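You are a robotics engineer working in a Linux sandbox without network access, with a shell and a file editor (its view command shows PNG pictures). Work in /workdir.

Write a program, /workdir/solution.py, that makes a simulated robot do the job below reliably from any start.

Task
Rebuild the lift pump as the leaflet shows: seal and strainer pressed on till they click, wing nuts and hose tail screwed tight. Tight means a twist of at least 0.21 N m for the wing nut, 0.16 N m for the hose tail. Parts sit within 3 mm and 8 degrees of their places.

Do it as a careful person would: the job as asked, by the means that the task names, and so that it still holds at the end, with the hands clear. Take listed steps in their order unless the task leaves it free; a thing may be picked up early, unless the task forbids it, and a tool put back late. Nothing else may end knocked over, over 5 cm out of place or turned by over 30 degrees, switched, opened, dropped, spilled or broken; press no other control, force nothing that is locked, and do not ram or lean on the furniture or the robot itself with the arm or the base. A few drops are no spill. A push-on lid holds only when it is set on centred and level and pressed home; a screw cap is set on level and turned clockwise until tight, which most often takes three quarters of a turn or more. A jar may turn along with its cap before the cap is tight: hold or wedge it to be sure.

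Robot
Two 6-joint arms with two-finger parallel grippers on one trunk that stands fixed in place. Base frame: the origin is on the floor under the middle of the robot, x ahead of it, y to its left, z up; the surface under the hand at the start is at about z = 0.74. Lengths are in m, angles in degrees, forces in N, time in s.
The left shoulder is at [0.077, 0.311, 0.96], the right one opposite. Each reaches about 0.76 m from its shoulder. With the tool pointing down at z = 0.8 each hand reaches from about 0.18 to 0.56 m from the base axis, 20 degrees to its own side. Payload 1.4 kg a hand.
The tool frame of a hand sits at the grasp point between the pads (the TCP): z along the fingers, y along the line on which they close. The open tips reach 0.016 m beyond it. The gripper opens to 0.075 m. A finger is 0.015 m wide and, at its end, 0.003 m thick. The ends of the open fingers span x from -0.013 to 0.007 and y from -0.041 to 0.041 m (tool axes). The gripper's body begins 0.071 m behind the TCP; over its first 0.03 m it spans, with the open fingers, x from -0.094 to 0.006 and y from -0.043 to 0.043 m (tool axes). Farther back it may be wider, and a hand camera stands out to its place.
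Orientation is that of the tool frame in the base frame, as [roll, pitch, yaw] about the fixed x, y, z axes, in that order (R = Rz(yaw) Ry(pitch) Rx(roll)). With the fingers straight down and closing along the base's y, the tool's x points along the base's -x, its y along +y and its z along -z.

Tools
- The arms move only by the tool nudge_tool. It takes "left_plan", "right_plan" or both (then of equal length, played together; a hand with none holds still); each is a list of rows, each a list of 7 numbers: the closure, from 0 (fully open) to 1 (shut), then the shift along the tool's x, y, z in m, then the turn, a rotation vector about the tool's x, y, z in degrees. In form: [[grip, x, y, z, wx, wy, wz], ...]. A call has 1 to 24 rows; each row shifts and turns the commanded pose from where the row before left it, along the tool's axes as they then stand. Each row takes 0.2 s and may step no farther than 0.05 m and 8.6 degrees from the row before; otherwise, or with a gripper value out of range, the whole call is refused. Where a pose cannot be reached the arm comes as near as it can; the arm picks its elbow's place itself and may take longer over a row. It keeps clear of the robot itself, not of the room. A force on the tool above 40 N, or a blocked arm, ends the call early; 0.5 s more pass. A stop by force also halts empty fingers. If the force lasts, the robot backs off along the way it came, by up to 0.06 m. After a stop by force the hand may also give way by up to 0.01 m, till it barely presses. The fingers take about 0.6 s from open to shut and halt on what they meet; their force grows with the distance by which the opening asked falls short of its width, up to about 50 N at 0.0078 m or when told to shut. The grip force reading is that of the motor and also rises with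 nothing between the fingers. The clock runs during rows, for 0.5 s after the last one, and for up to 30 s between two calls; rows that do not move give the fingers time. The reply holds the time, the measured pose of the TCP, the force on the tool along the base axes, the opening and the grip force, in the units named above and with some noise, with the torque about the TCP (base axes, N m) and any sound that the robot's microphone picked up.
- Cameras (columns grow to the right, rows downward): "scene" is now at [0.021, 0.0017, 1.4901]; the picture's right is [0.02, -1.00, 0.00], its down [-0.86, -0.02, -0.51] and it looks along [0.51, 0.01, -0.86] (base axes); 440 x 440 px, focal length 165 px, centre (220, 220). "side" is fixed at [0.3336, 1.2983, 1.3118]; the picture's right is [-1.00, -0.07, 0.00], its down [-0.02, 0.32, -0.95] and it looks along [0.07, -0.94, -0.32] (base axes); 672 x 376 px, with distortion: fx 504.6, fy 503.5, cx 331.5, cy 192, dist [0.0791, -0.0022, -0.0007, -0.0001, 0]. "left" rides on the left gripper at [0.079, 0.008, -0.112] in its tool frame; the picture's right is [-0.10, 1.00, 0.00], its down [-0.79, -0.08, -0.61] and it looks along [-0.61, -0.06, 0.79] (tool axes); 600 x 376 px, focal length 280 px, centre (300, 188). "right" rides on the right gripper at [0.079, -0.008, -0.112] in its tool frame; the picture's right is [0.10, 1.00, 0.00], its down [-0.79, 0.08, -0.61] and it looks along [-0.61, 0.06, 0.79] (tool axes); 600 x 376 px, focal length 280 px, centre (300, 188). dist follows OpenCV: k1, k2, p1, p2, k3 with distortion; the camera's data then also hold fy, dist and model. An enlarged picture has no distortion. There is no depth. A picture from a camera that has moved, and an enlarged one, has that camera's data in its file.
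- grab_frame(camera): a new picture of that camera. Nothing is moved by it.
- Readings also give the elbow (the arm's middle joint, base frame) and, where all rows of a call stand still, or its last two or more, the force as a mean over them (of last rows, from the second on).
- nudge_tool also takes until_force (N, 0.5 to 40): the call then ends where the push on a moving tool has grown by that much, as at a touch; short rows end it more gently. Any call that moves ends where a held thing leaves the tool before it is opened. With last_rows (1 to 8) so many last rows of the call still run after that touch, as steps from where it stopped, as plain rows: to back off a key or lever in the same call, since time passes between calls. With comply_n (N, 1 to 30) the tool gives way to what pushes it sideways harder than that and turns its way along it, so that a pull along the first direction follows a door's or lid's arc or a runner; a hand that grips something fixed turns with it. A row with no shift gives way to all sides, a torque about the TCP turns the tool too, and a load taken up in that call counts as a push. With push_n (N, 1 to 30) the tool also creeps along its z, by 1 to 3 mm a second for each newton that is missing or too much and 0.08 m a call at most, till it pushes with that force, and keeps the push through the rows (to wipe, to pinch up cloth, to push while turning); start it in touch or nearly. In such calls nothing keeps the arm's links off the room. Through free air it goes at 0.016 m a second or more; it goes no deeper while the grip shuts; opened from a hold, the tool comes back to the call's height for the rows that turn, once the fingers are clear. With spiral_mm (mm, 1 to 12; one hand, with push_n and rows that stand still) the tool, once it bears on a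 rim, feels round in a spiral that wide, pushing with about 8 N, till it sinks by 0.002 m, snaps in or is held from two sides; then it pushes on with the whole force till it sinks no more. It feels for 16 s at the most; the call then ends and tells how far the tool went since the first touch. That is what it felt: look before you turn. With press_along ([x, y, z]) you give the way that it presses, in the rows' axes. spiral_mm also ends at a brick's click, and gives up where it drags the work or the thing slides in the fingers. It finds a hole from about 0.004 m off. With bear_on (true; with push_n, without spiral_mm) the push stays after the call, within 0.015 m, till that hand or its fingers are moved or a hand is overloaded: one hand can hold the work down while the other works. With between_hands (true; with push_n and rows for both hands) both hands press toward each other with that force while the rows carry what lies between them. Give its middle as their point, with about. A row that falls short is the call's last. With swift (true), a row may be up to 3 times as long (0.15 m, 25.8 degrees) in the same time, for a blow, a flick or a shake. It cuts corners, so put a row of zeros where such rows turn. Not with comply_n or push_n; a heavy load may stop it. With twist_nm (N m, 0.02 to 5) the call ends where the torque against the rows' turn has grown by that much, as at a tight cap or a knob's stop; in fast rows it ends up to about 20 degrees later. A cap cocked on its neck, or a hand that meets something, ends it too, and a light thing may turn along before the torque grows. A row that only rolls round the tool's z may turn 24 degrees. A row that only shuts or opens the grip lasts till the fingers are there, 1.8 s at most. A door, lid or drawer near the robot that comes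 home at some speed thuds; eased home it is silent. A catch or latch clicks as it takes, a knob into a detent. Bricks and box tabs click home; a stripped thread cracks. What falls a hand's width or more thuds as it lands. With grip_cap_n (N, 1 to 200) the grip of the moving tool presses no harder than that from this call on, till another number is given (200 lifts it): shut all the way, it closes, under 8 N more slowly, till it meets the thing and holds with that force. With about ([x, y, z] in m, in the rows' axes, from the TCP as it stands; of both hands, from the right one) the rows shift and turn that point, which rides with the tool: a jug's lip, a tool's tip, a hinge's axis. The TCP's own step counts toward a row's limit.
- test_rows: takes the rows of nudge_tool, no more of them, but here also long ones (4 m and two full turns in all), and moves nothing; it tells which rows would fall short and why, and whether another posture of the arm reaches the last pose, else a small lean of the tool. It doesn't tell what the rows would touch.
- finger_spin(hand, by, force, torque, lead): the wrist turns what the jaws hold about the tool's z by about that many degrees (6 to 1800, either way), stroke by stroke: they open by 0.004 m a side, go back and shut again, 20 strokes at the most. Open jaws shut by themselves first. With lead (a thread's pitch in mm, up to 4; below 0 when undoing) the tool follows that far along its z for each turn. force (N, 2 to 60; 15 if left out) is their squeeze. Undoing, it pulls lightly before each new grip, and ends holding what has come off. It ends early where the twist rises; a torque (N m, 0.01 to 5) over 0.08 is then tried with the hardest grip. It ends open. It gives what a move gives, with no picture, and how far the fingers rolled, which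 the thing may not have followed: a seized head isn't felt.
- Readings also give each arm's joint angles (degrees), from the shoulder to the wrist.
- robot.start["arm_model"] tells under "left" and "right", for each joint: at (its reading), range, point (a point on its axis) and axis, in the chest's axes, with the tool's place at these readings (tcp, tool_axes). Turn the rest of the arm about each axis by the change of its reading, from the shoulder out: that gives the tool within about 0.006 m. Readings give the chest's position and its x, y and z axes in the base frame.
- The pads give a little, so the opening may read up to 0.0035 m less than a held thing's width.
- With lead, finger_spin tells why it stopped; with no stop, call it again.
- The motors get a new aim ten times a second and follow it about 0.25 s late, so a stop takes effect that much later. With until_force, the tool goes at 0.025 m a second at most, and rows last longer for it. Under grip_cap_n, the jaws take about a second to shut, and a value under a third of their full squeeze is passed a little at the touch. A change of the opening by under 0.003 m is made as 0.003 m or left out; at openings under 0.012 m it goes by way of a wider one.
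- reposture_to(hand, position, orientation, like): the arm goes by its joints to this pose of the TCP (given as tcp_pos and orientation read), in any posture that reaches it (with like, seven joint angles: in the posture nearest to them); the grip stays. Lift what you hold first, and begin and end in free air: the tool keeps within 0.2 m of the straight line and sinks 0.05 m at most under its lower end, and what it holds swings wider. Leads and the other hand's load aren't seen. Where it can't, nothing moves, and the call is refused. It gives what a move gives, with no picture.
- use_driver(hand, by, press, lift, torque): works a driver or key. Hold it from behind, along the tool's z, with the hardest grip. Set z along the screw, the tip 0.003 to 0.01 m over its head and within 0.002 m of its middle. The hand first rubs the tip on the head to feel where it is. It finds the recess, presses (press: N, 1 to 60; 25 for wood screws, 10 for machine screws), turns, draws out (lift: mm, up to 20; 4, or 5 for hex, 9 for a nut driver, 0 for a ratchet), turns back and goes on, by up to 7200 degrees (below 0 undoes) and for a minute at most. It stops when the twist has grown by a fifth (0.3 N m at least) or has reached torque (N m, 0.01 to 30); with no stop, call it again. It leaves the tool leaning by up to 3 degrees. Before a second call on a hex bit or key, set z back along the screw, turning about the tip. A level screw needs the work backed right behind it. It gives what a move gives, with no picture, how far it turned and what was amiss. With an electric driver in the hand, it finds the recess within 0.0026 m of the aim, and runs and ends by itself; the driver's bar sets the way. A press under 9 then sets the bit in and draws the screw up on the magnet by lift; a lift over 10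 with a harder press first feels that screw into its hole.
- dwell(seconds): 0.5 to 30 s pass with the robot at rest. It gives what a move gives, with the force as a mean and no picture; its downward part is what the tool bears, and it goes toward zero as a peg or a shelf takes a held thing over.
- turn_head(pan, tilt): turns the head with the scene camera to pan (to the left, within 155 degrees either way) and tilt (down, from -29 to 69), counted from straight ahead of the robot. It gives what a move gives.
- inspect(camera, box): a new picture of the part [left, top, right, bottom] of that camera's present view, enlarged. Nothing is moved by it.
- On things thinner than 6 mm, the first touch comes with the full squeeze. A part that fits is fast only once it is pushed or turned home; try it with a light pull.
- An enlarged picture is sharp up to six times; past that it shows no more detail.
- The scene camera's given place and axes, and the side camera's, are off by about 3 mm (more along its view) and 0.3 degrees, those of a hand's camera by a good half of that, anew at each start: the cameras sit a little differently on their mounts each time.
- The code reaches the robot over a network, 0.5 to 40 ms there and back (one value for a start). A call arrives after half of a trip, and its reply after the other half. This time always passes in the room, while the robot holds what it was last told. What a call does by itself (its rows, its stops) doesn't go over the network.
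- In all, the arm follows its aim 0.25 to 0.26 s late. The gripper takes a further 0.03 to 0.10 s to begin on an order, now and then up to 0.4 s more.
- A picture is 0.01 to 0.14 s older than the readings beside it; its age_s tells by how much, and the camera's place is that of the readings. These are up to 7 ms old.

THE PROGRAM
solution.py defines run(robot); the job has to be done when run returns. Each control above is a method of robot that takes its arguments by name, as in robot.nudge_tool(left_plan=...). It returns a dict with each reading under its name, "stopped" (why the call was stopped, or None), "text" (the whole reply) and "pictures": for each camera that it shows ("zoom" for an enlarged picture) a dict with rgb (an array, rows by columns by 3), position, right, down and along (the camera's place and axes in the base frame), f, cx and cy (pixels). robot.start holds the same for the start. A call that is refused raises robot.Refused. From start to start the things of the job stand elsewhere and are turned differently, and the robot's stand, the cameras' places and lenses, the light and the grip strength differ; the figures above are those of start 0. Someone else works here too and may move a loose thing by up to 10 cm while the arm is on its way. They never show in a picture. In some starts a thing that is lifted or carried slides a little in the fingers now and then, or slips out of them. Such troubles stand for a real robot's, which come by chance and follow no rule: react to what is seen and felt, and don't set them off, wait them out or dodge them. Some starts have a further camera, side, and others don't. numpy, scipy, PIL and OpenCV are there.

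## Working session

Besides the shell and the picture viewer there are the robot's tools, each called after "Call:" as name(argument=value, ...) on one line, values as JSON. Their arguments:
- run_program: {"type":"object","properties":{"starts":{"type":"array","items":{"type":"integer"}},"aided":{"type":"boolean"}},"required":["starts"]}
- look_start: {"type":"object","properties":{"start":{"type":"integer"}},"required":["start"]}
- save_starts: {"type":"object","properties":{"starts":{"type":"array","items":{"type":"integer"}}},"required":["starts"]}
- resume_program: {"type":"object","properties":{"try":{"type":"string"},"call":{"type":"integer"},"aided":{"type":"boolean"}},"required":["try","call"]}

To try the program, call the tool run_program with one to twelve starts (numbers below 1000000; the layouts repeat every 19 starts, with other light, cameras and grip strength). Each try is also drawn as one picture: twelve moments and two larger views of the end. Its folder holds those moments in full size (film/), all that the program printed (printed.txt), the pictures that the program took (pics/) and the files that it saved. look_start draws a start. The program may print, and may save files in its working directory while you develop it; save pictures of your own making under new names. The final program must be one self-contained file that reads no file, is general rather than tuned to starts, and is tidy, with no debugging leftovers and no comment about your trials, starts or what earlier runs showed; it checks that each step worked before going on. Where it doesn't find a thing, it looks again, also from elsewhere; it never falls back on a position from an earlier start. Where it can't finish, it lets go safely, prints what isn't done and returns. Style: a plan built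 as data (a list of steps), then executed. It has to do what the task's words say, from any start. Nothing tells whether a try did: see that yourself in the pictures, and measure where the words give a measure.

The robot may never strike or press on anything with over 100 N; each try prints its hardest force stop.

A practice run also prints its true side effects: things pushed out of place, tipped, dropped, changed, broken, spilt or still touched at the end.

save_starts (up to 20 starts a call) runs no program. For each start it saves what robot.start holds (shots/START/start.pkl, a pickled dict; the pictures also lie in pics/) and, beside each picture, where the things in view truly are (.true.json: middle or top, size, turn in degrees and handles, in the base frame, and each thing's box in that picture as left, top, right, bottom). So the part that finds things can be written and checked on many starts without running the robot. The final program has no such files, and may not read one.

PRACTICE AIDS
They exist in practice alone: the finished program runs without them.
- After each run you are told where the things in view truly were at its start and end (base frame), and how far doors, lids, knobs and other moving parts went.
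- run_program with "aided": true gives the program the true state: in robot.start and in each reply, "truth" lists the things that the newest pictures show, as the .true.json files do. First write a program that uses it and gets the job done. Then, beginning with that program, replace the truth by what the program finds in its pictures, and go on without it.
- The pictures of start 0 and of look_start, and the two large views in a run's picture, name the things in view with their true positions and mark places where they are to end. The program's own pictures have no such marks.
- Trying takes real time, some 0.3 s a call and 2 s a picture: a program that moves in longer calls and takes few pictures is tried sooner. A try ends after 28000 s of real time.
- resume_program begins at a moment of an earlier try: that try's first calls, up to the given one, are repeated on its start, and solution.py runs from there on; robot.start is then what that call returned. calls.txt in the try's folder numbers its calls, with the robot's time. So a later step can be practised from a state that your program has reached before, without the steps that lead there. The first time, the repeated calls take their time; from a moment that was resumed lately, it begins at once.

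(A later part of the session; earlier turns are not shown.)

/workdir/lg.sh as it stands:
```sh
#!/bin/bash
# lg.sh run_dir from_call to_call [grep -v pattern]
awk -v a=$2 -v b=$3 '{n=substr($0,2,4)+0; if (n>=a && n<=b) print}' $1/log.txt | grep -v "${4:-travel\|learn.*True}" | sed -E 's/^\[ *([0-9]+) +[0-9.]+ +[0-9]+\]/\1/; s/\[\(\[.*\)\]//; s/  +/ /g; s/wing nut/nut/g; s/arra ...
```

View /workdir/runs/052_start150/film.png

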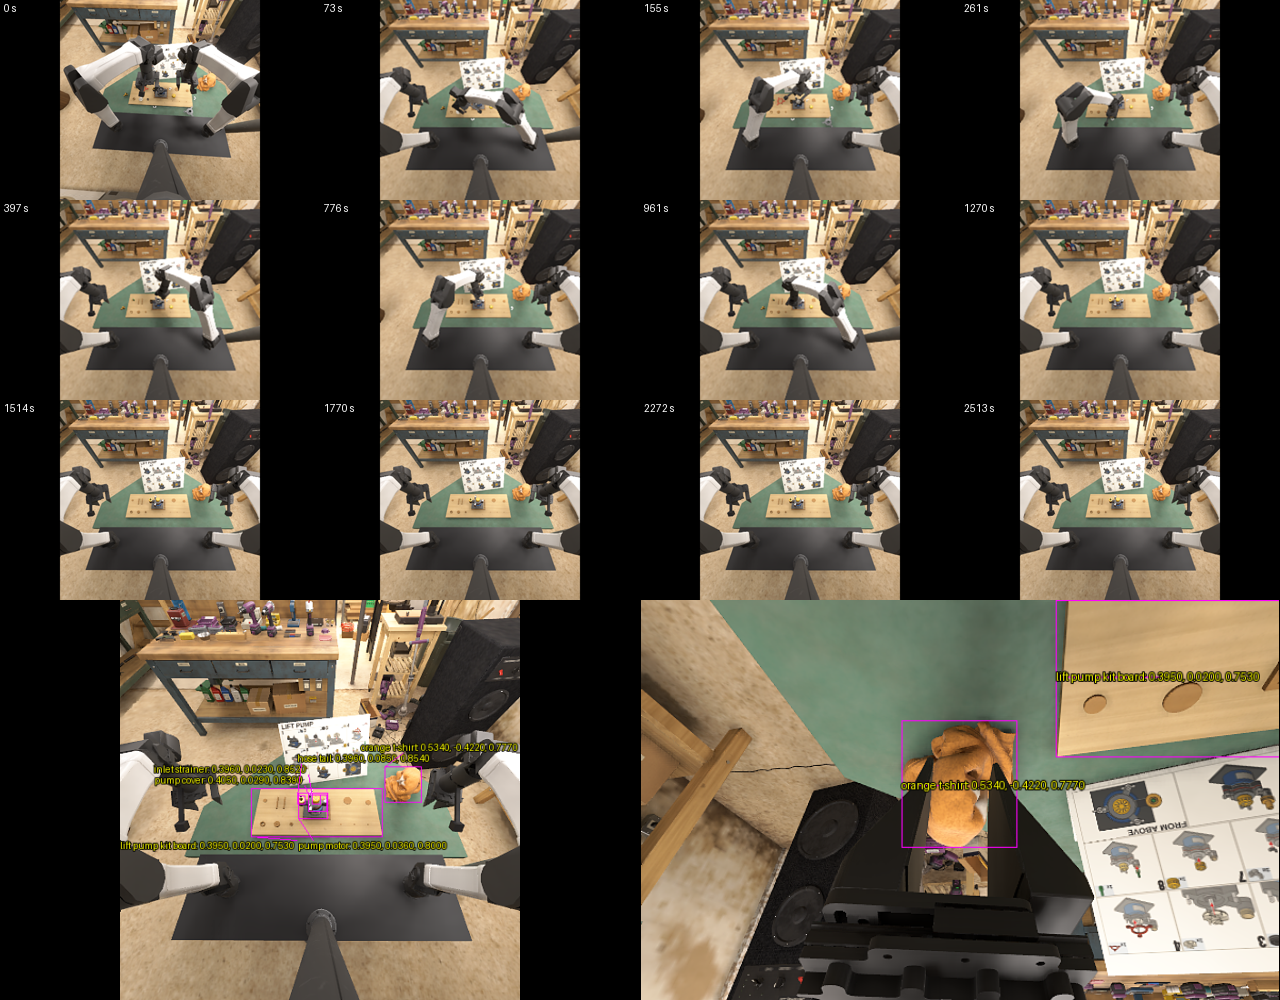

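```bash
cd /workdir && W=170 ./lg.sh runs/052_start150 750 803 "try \[\|lag " | head -50; W=200 ./lg.sh runs/052_start150 876 935 "try \[\|lag " | head -50
```

```text
751 held True hose tail 0.42 [ 0.65 -0.24 2.44 0.13 0.47 0.05] open 14.2 world hose tail mid [354.6 348.2 784.5] tilt 106 yaw -37 [] o142
751 SET DOWN
751 travel left p [ 364.7 -134.6 814.1] yaw -43 tilt 60 side -0
754 learn left True 0.65 n272 [ 0.17 -0.82 0.34 -0.01 -0.03 -0.03] q3 116 
759 set down hose tail mid [ 370. -140. 771.8] tilt 0 yaw -43
759 LOCATE hose tail
759 travel right p [ 377.3 -137.7 864.3] yaw 7 tilt -0 side 0
763 learn right True 0.59 n754 [ 0.28 -0.76 -0.03 0.03 -0.01 -0.07] q3 90 
764 sight True hose tail mid [ 359.4 -135. 771.7] tilt 0 yaw -53 moved [-10.5 5.1 -0. 0.21 -0.26 -9.82] ['0.39/0.87/0.81', '0.19/0.50/0.52'] [] o143
764 choose ('left', 'p [ 356.1 -130.7 785.4] yaw -53 tilt 20 side 0', 'w 16/32', ([-3.5, 0. , 6. ]), 'direct', '', 'c1 0.2s')
765 travel left p [ 356.1 -130.7 830.4] yaw -53 tilt 20 side 0
768 sight True hose tail mid [ 359.7 -136.1 771.9] tilt 0 yaw -44 moved [ 0.33 -1.12 0.18 -0.06 -0.14 9.49] ['0.23/0.79/0.71'] o144
768 choose ('left', 'p [ 356.8 -131.6 785.6] yaw -59 tilt 20 side 0', 'w 16/32', ([-3.5, 0. , 6. ]), 'direct', '', 'c1 0.2s')
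768 TAKE hose tail mid [ 359.7 -136.1 771.9] tilt 0 yaw -44
771 sight True hose tail mid [ 360.3 -133.7 772.2] tilt 0 yaw -49 moved [ 0.51 2.24 0.29 -0.34 0.14 -5.81] ['0.28/0.79/0.75'] o145
773 grip left 0.0 -> 28.0
775 held True hose tail 0.42 [-4.54 0.07 -5.1 -0.58 -0.58 -1.25] open 28.0 world hose tail mid [ 359.3 -132.5 803.6] tilt 1 yaw -58 [] o146
775 PUT ON
775 travel left p [390. 69.5 915.2] yaw 71 tilt 19 side -0
776 CHECK
777 learn left True 0.69 n278 [ 0.62 -0.92 -0.22 -0.06 0.01 0.02] q3 79 
778 on seat poppet True 0.59 [-0.33 0.1 0.07 -0.34 -0.38 0.27] 5. ] yaw 71 tilt 19 side 1 [] o147
779 learn left True 0.69 n273 [ 0.12 -0.13 0.09 -0. -0. 0. ] q3 79 
780 held True hose tail 0.44 [ 0.02 -0.08 -0.08 0.12 -0.02 0.03] open 28.0 world hose tail mid [391.6 78. 897.7] tilt 1 yaw 73 [] o148
782 learn left True 0.76 n270 [0.26 0.11 0.35 0.01 0.01 0.02] q3 85 
783 held True hose tail 0.44 [ 0.14 0.05 -0.21 -0.09 -0.11 -0.01] open 28.0 world hose tail mid [391.4 77.9 873.4] tilt 1 yaw 72 [] o149
787 settle [ 0.36 0.12 0.95 0.11 -0.22 -0.11] tries 4
788 feel_in True [ 0.3 0.4 -1.04] calls 1 F [-0.1, -0.1, 2.2]
789 thread z 834.5 F [2.7, -1.8, 5.2]
790 thread z 835.8 F [1.6, -2.0, -3.5]
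791 thread z 835.0 F [-3.8, 2.2, -0.8]
791 started True p [390. 69.8 861. ] yaw 70 tilt 19 side -0 -> p [397.3 82.5 859.9] yaw -138 tilt 20 side -0 z 81.0
794 learn left True 0.39 n517 [ 1.01 -0.2 -0.53 0.06 -0.08 0. ] q3 84 
795 on seat hose tail False 0.12 [-0.45 0.7 6.57 -4.24 -2.71 -0.01] ] yaw -139 tilt 20 side -2 [] o150
795 !! carry_out Trouble the hose tail is not home 
795 RECOVER
799 STEP 9 hose tail again 1
800 travel left p [385.7 81.5 948. ] yaw -34 tilt 10 side 0
802 learn left True 0.35 n504 [-0.22 0.12 -0.2 0.03 0.04 0. ] q3 80 
803 on seat hose tail False 0.21 [ 1. 0.97 8.36 -1.33 -0.74 -1.41] 5] yaw -33 tilt 10 side -0 [] o151
803 LOCATE hose tail
878 learn left True 0.33 n425 [-0.63 0.43 -0.36 0.06 0.04 0. ] q3 67 
879 PERCHES [('0.57', 'hose tail mid [353.9 11. 826.7] tilt 116 yaw 179'), ('0.55', 'hose tail mid [357.8 9.1 822.9] tilt 116 yaw 166'), ('0.55', 'hose tail mid [357.4 9.6 823.8] tilt 116 yaw -175')] 
879 travel left p [346. 8. 923.1] yaw -25 tilt 10 side 0
882 learn left True 0.32 n957 [ 0.21 -0.12 0.27 0.01 -0.06 -0.04] q3 79 
883 sight False hose tail mid [353.9 11. 826.7] tilt 116 yaw 179 moved [0. 0. 0. 0. 0. 0.] ['0.12/0.17/0.01', '0.22/0.00/-0.06'] [] o155
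883 !! locate Trouble no hose tail is to be found 
883 RECOVER
886 STEP 9 hose tail again 2
886 travel left p [387.7 83.7 948. ] yaw -54 tilt 10 side 0
888 learn left True 0.39 n485 [-0.11 0.19 -0.08 0.03 -0.01 0.01] q3 79 
889 on seat hose tail True 0.23 [ 0.56 0.13 8.66 -2.12 -0.65 2.48] 2] yaw -54 tilt 10 side -0 [] o156
889 SCREW
890 travel left p [391.7 73.8 890.7] yaw 76 tilt 15 side 0
892 learn left True 0.54 n301 [ 0.75 -0.13 0.25 -0.04 -0.1 0.01] q3 85 
894 learn left True 0.55 n287 [-0.15 -0. 0.29 0. 0.01 0.01] q3 89 
895 on seat hose tail True 0.22 [-1.21 0.54 13.52 1.18 -1.4 -3.8 ] 0.2] yaw 76 tilt 15 side 0 [] o157
898 learn left True 0.59 n293 [ 0.05 0.02 0.09 -0. 0.01 -0.02] q3 88 
899 on seat hose tail True 0.23 [-1.32 0.61 12.78 1.59 -1.3 -5.83] 5.5] yaw 76 tilt 15 side 0 [] o158
902 learn left True 0.56 n295 [ 0.66 -0.14 0.31 -0.02 -0.07 0.02] q3 88 
903 on seat hose tail True 0.26 [-1.1 0.51 11.74 2.12 -0.73 -7.1 ] .4] yaw 76 tilt 15 side -0 [] o159
906 learn left True 0.53 n294 [ 0.55 -0.17 0.25 -0.05 -0.07 0. ] q3 89 
907 on seat hose tail True 0.23 [-0.92 0.53 10.96 2.38 -0.57 -5.83] .3] yaw 76 tilt 15 side -0 [] o160
910 learn left True 0.63 n283 [ 1.6 -3.32 0.62 0.12 -0.08 -0.02] q3 89 o161
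911 on seat hose tail True 0.36 [ 0.46 0.1 8.51 3.52 0.24 -0.8 ] 4.4] yaw 76 tilt 15 side 0 [] o162
914 learn left True 0.54 n292 [ 0.41 -0.18 0.47 -0. -0.04 0.02] q3 89 
915 on seat hose tail True 0.30 [-1.27 0.62 9.34 2.73 -0.66 -7.63] . ] yaw 76 tilt 15 side -0 [] o163
916 <nudge_tool {'swift': True}> stopped in row 11 (left hand): the held thing left the tool; the commanded pose is now the measured one
916 !! run Stopped stopped in row 11 (left hand): the held thing left the tool; the commanded pose is now the measured one 
916 RECOVER
921 STEP 9 hose tail again 3
922 travel left p [387.7 83.7 948. ] yaw -54 tilt 10 side 0
924 learn left True 0.35 n487 [-0.24 0.05 0.01 0.01 0.01 -0. ] q3 77 
925 on seat hose tail True 0.22 [ 0.9 0.64 4.17 -0.35 0.63 -0.87] .8] yaw -54 tilt 10 side 0 [] o164
925 SCREW
926 travel left p [391.7 73.8 886.2] yaw 76 tilt 15 side 0
928 learn left True 0.60 n295 [ 0.18 -0.08 0.04 0.01 -0.02 0.01] q3 86 
930 learn left True 0.56 n288 [-0.05 -0.15 0.16 -0.02 0.01 0.01] q3 89 
931 on seat hose tail True 0.30 [-0.73 0.55 9.64 3.12 -0.24 -7.65] 0.1] yaw 76 tilt 15 side 0 [] o165
932 <nudge_tool {'swift': True, 'grip_cap_n': 30}> stopped in row 9 (left hand): the held thing left the tool; the commanded pose is now the measured one
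932 !! run Stopped stopped in row 9 (left hand): the held thing left the tool; the commanded pose is now the measured one 
932 RECOVER
```

```bash
cd /workdir && cat dev/find.py
```

```text
# ---------------------------------------------------------------- finding things

def overview(robot):
    """The scene camera's view of the table, put together from enlarged pieces."""
    wide = robot.grab_frame(camera='scene')['pictures']['scene']
    at, size, side, zoom = camera_pose(wide), np.array(wide['rgb'].shape[1::-1]), 88, 5
    corners = Picture(wide, at).project(grid((190, 800), (-480, 480), [TABLE_TOP]).reshape(-1, 3))
    low, high = np.clip([corners.min(0), corners.max(0)], 0, size).astype(int)
    count = np.minimum(np.ceil((high - low) / side).astype(int), size // side)
    left, top = np.minimum(low, size - side * count).tolist()

    def piece(u, v):
        rgb = robot.inspect(camera='scene', box=[u, v, u + side, v + side])['pictures']['zoom']['rgb']
        exposure = wide['rgb'][v:v + side, u:u + side].mean((0, 1)) / (rgb.mean((0, 1)) + 0.01)
        return cv2.resize(rgb, (zoom * side, zoom * side)) * exposure

    rgb = np.vstack([np.hstack([piece(left + side * i, top + side * j) for i in range(count[0])]) for j in range(count[1])])
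    return Picture(dict(rgb=rgb, f=zoom * wide['f'], cx=zoom * (wide['cx'] - left), cy=zoom * (wide['cy'] - top)), at)


def find_board(picture, others):
    """The kit's pose in the overview."""
    guesses = [pose((x, 0, BOARD_TOP)) @ spin(a) for x in (340, 440, 540) for a in (-12, -6, 0, 6, 12)]
    fits = []
    for _, T, guess in search(picture.shrunk(4), KIT, guesses, 36)[:3]:
        T = pose(picture.on_level(picture.project(T[:3, 3]), BOARD_TOP), guess[:3, :3])
        fits.append(fit([picture], KIT, T, T, spread((20, 20, 5), (0.5, 0.5, 5)), others, (24, 16, 10, 6, 4, 3)))
    best = max(fits, key=lambda result: result.share, default=None)
    if best is None or best.share < 0.4:
        raise Trouble('the kit is not to be seen')
    return best.T


def find_leaflet(picture, board):
    """The pose of the leaflet, which stands behind the kit; or None."""
    guesses = [pose((board[0, 3] + 175, y, TABLE_TOP)) @ spin(a) for y in (-90, 0, 90) for a in range(-15, 16, 3)]
    fits, others = [], [(KIT, board)]
    for _, T, guess in search(picture.shrunk(4), LEAFLET, guesses, 18, others)[:8]:
        T = pose(picture.on_level(picture.project(T[:3, 3]), TABLE_TOP), guess[:3, :3])
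        fits.append(fit([picture], LEAFLET, T, T, spread((20, 20, 0.5), (0.2, 0.2, 5)), others, (24, 16, 10, 6, 4)))
    fits = [result for result in fits if result.share > 0.45 and BOARD.distance((inv(board) @ result.T)[None, :3, 3]) > 18]
    return max(fits, key=lambda result: result.share).T if fits else None


def wood_colour(picture, board, others=()):
    X = apply(board, grid(range(-115, 116, 10), range(-280, 281, 10), [0]).reshape(-1, 3))
    X = X[picture.contains(X) & ~picture.hidden(X, [(PUMP, board), *others])]
    return np.median(picture.sample(picture.project(X)[None])[0], 0)


def likeness(bench, picture, part, others):
    """How much each pixel has the part's colour and not the ground's; nothing where other things are known to be."""
    tint, shade = picture.tint(picture.smooth), np.log((picture.smooth[..., 1] + 4) / (picture.wood[1] + 4))
    ground = 3.3
    for end in (np.array([0.27, -0.22]), bench.table_tint):
        along = np.clip(tint @ end / (end @ end), 0, 1.1)
        ground = np.minimum(ground, norm(tint - along[..., None] * end) / 0.045)
    like = 0.5 + 0.5 * np.tanh((ground ** 2 - norm((tint - part.tint) / part.tint_spread) ** 2) / 4)
    like *= np.clip(0.5 + 4 * np.minimum(shade - part.shades[0], part.shades[1] - shade), 0, 1)
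    v, u = np.nonzero(like > 0.05)
    X = picture.on_level(np.c_[u, v], TABLE_TOP)
    known = np.zeros(like.shape, np.uint8)
    known[v, u] = ~bench.on_table(X - 10 * EX) | picture.hidden(X, others) | (bench.from_clutter(X) < 3)
    return np.where(cv2.dilate(known, np.ones((3, 3))), 0, like).astype(np.float32)


def touch_down(bench, part, T, eye):
    """T slid along the line of sight till the part just touches what it lies on."""
    slides = np.arange(-12, 12.1, 0.75)[:, None] * unit(apply(T, part.middle) - eye)
    P = apply(T, part.points[::2]) + slides[:, None]
    gaps = bench.gaps(P.reshape(-1, 3), things=bench.built).reshape(len(slides), -1).min(1)
    return shifted(T, slides[(np.abs(gaps) + 0.1 * norm(slides)).argmin()])


def rest_turns(part):
    """The turns that a part may have on level ground, each with its roll."""
    return [(rot(EZ * yaw) @ rot(EX * tilt) @ rot(EZ * roll), roll)
            for tilt, roll, _ in part.rests for yaw in range(0, 360 if tilt % 180 else part.period, 15)]


def ways_to_lie(bench, picture, part, pixel):
    """Poses that a part may have whose middle shows at the pixel."""
    def lying(R, level):
        T = shifted(part.standing(R), level * EZ)
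        middle = apply(T, part.middle)
        return shifted(T, picture.on_level(pixel, middle[2]) - middle)

    rests, middle = rest_turns(part), picture.on_level(pixel, TABLE_TOP + 15)
    disc = np.array([polar(r, a) for r in np.arange(part.radius + 3, 0, -3) for a in range(0, 360, 10)])
    heights = bench.ground(middle + disc)
    poses = [lying(R, level) for level in np.unique(heights) for R, _ in rests]
    if np.ptp(heights) > 5:
        edge = np.cross(unit((heights > heights.min()) @ disc + 1e-6 * EX), EZ)
        poses += [lying(rot(edge * lean) @ R, heights.min())
                  for lean in range(15, int(1500 / part.radius), 15) for R, roll in rests if not roll]
    return poses


def read_marks(picture, part, T):
    """Of the poses that show the same outline as T, the one that the impeller's flat or the strainer's slots bear out."""
    def brightness(at, P):
        return np.log(picture.sample(picture.project(apply(at, P))[None])[0].sum(1) + 12)

    if part is IMPELLER:
        flat = grid((-1, 0, 1), [-3.5], [15]).reshape(-1, 3)
        return max((T @ spin(a) for a in range(0, 360, 60)), key=lambda at: brightness(at, flat).sum())
    if part is STRAINER and abs(T[2, 2]) > 0.7:
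        flip = turned(np.eye(4), part.middle, 180 * EX)
        T = T if T[2, 2] > 0 else T @ flip
        ring = np.abs(np.fft.rfft(brightness(T, [polar(10, a, 22) for a in range(0, 360, 5)])))
        return T if ring[12] > 3 * np.median(ring[8:17]) + 0.3 else T @ flip
    return T


class Sighting:
    """A pose of a part, with how well its edges (share) and its colour (overlap) bear it out."""

    def __init__(self, T, share=0.0, overlap=0.0, score=-1.0):
        self.T, self.share, self.overlap, self.score = T, share, overlap, score
        self.merit = share + overlap
        self.sure = share > 0.2 and share + self.merit > 0.87


def identify(bench, picture, part, guesses, reach, others, leaning=False):
    """The best Sighting of a part within reach (mm) of the guessed poses; leaning lets it lean on flat ground too."""
    best, middle = Sighting(guesses[0]), apply(guesses[0], part.middle)
    if not picture.contains(middle):
        return best
    picture, scale = picture.cut(middle, 1.3 * part.radius + reach), picture.scale(middle)
    small = picture.shrunk(int(np.clip(round(part.radius * scale / 16), 1, 6)))
    like = likeness(bench, small, part, others)
    paint, others = (1.35 * like - 0.35) / 300, [*others, (BOARD, bench.board)]
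    reaches = [int(np.clip(r * scale, 3, 14)) for r in (2.5, 1.8, 1.2, 0.7, 0.5)]

    def covered(T):
        uv, inside = small.silhouette(part, T)
        return uv[inside]

    def oddness(T):
        """What speaks against a pose: that the part leans, hovers or is sunk into the kit."""
        ground = bench.gaps(apply(T, part.points[::3]), things=bench.built).min()
        return min(0.15, part.leans(T[2, :3]).min() / 120) + np.clip(0.06 * (abs(ground) - 2.5), 0, 0.2)

    found, eye = [], picture.at[:3, 3]
    for score, T, guess in search(small, part.shape, guesses, reach * small.scale(middle), others, paint, covered)[:60]:
        ray, start = apply(T, part.middle) - eye, apply(guess, part.middle) - eye
        level = ray * (1, 1, 100)
        T = shifted(guess, ray * (level @ start) / (level @ ray) - start)
        found.append((oddness(T) - score, T))
    for _, T in sorted(found, key=lambda match: match[0])[:8]:
        lean = 1 if abs(T[2, 2]) > 0.99 else 4
        if leaning or not bench.is_flat(apply(T, part.middle), part.radius + 3):
            T = fit([picture], part.shape, T, T, spread((10, 10, 4), (15, 15, 30)), others, reaches[:4]).T
            T, lean = touch_down(bench, part, T, eye), 5
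        doubt = spread((10, 10, 0.8), (lean, lean, 30)) + spread(0, (0, 0, 8), T[:3, :3])
        result = fit([picture], part.shape, T, T, doubt, others, reaches)
        uv, inside = small.silhouette(part, result.T)
        values = ndimage.map_coordinates(like, uv[:, ::-1].T, order=1)
        shown = ~small.hidden(small.on_level(uv, apply(result.T, part.middle)[2]), others)
        shown &= bench.from_clutter(small.on_level(uv, TABLE_TOP)) > 3
        if (shown & inside).sum() <= 0.3 * inside.sum() or values[shown & ~inside].sum() > 0.5 * (shown & ~inside).sum():
            continue
        inside &= shown
        overlap = values[inside].sum() / (inside.sum() + values[~inside].sum() + 5)
        score = (1.35 * values[inside] - 0.35).sum() / 300 + result.worth - oddness(result.T)
        if score > best.score:
            best = Sighting(result.T, result.share, overlap, score)
    return best


def blobs(bench, picture, part, others):
    """Pixels at which much of a part's colour is gathered, the strongest first."""
    scale = picture.scale(picture.on_level(picture.size / 2, BOARD_TOP))
    small = picture.shrunk(max(1, int(scale * 2.5)))
    radius = part.radius * scale * small.f / picture.f
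    mass = cv2.GaussianBlur(likeness(bench, small, part, others), (0, 0), 0.55 * radius, borderType=cv2.BORDER_CONSTANT)
    v, u = np.nonzero((mass == ndimage.maximum_filter(mass, int(1.5 * radius))) & (mass > 0.06))
    return (np.c_[u, v][np.argsort(-mass[v, u])] - small.c) * picture.f / small.f + picture.c


def spot(bench, picture, part, others, pixels):
    """Sightings of a kind of part, lying in any way, at the pixels; the surest first."""
    def seen_as(kind, pixel):
        return identify(bench, picture, kind, ways_to_lie(bench, picture, kind, pixel), 0.5 * kind.radius, others)

    found = []
    for pixel in pixels:
        sighting = seen_as(part, pixel)
        if sighting.merit > 0.4 and (part not in LOOKALIKES or seen_as(LOOKALIKES[part], pixel).merit < sighting.merit + 0.05):
            found.append(sighting)
    return sorted(found, key=lambda sighting: -sighting.merit)


def perches(bench, picture, part, top, others):
    """Fits, by the edges alone, of a part that lies anyhow on the pump, round the point top; the best first."""
    small = picture.shrunk(int(np.clip(round(part.radius * picture.scale(top) / 20), 1, 4)))
    taken, scale = np.zeros(small.size[::-1]), small.scale(top)
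    for thing in bench.built:
        if thing.part is part:
            cv2.circle(taken, small.project(thing.middle).astype(int).tolist(), int(0.6 * part.radius * scale), -1, -1)
    leans = [np.eye(3)] + [rot(polar(lean, a)) for lean in (14, 28) for a in range(0, 360, 60)]
    guesses = [pose(top) @ part.standing(lean @ R) for R, roll in rest_turns(part) if not roll for lean in leans]
    found = search(small, part.shape, guesses, 50 * scale, others, taken, lambda T: small.project(apply(T, part.middle[None])))
    fits = [fit([picture], part.shape, T, T, spread(10, 15), others, (16, 12, 8, 5, 3, 3)) for _, T, _ in found[:20]]
    return sorted([result for result in fits if result.share > 0.3], key=lambda result: -result.worth)


def trace(picture, part, guesses, reach, doubt, others):
    """The best Fit of a part's edges alone, within reach (mm) of the guessed poses."""
    middle = apply(guesses[0], part.middle)
    small = picture.shrunk(int(np.clip(picture.scale(middle) / 2.5, 1, 4)))
    found = search(small, part.shape, guesses, reach * small.scale(middle), others)[:3]
    fits = [fit([picture], part.shape, T, guess, doubt, others) for _, T, guess in found]
    return max(fits, key=lambda result: result.worth, default=Fit(guesses[0]))
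```

```bash
cd /workdir; wc -l dev/*.py; ls -d runs/052*; grep "STEP\|!!" runs/052_start147/log.txt | grep -v "torque grew" | cut -c1-220 | head -70
```

```text
   245 dev/arm.py
   101 dev/base0.py
     9 dev/dog.py
    14 dev/e1.py
    10 dev/e2.py
    31 dev/e3.py
    30 dev/e4.py
    54 dev/e5.py
    52 dev/e6.py
     3 dev/ed.py
   216 dev/find.py
     1 dev/full.py
   243 dev/geo.py
   130 dev/harness.py
     7 dev/head.py
   669 dev/job.py
    83 dev/kin.py
    67 dev/kin_old.py
    42 dev/m_parts.py
    29 dev/m_pump.py
   185 dev/models.py
    14 dev/mont.py
    70 dev/off.py
    67 dev/off_old.py
   360 dev/plan.py
    14 dev/sc.py
    21 dev/t60.py
    16 dev/t61.py
    21 dev/t62.py
    10 dev/truth.py
   189 dev/vis.py
   133 dev/vis_old.py
   143 dev/vis_v2.py
     7 dev/vw.py
    35 dev/x1.py
    13 dev/x10.py
    75 dev/x11.py
    23 dev/x12.py
    17 dev/x13.py
    71 dev/x2.py
    25 dev/x20.py
    50 dev/x21.py
     7 dev/x22.py
    12 dev/x23.py
    20 dev/x24.py
    52 dev/x25.py
    85 dev/x26.py
    41 dev/x3.py
    23 dev/x30.py
    35 dev/x4.py
    15 dev/x5.py
    30 dev/x6.py
    32 dev/x7.py
    52 dev/x8.py
    70 dev/x9.py
    68 dev/xlib.py
  4137 total
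runs/052_start133
runs/052_start134
runs/052_start135
runs/052_start136
runs/052_start140
runs/052_start142
runs/052_start144
runs/052_start145
runs/052_start147
runs/052_start148
runs/052_start149
runs/052_start150
[  41   64.9  301]  STEP 0 seal again 0
[  85  113.8  378]  STEP 1 impeller again 0
[ 118  156.7  458]  STEP 2 gasket again 0
[ 133  174.0  486]        !! run Stopped stopped in row 5 (left hand): the held thing left the tool; the commanded pose is now the measured one 
[ 137  180.2  490]  STEP 2 gasket again 1
[ 168  251.2  636]   !! take Trouble the fingers missed the gasket 
[ 172  257.6  642]  STEP 2 gasket again 2
[ 183  275.0  661]  !! carry_out Trouble the gasket is not where it was 
[ 186  281.9  665]  STEP 2 gasket again 3
[ 203  307.2  695]       !! run Stopped stopped in row 4 (left hand): the held thing left the tool; the commanded pose is now the measured one 
[ 207  313.0  699]  STEP 2 gasket again 4
[ 228  362.4  785]  !! carry_out Trouble the gasket is not where it was 
[ 231  369.2  790]  STEP 2 gasket again 5
[ 242  388.1  811]  !! carry_out Trouble the gasket is not where it was 
[ 245  394.7  816]  STEP 2 gasket again 6
[ 253  408.8  832]  !! carry_out Trouble the gasket is not where it was 
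[ 256  416.0  836]  STEP 2 gasket again 7
[ 265  431.5  855]  !! carry_out Trouble the gasket is not where it was 
[ 268  439.2  859]  STEP 2 gasket again 8
[ 276  454.0  875]  !! carry_out Trouble the gasket is not where it was 
[ 279  461.2  880]  STEP 2 gasket again 9
[ 288  476.4  897]  !! carry_out Trouble the gasket is not where it was 
[ 291  485.1  902]  STEP 2 gasket again 10
[ 300  500.1  919]  !! carry_out Trouble the gasket is not where it was 
[ 303  507.9  924]  STEP 2 gasket again 11
[ 311  522.6  941]  !! carry_out Trouble the gasket is not where it was 
```

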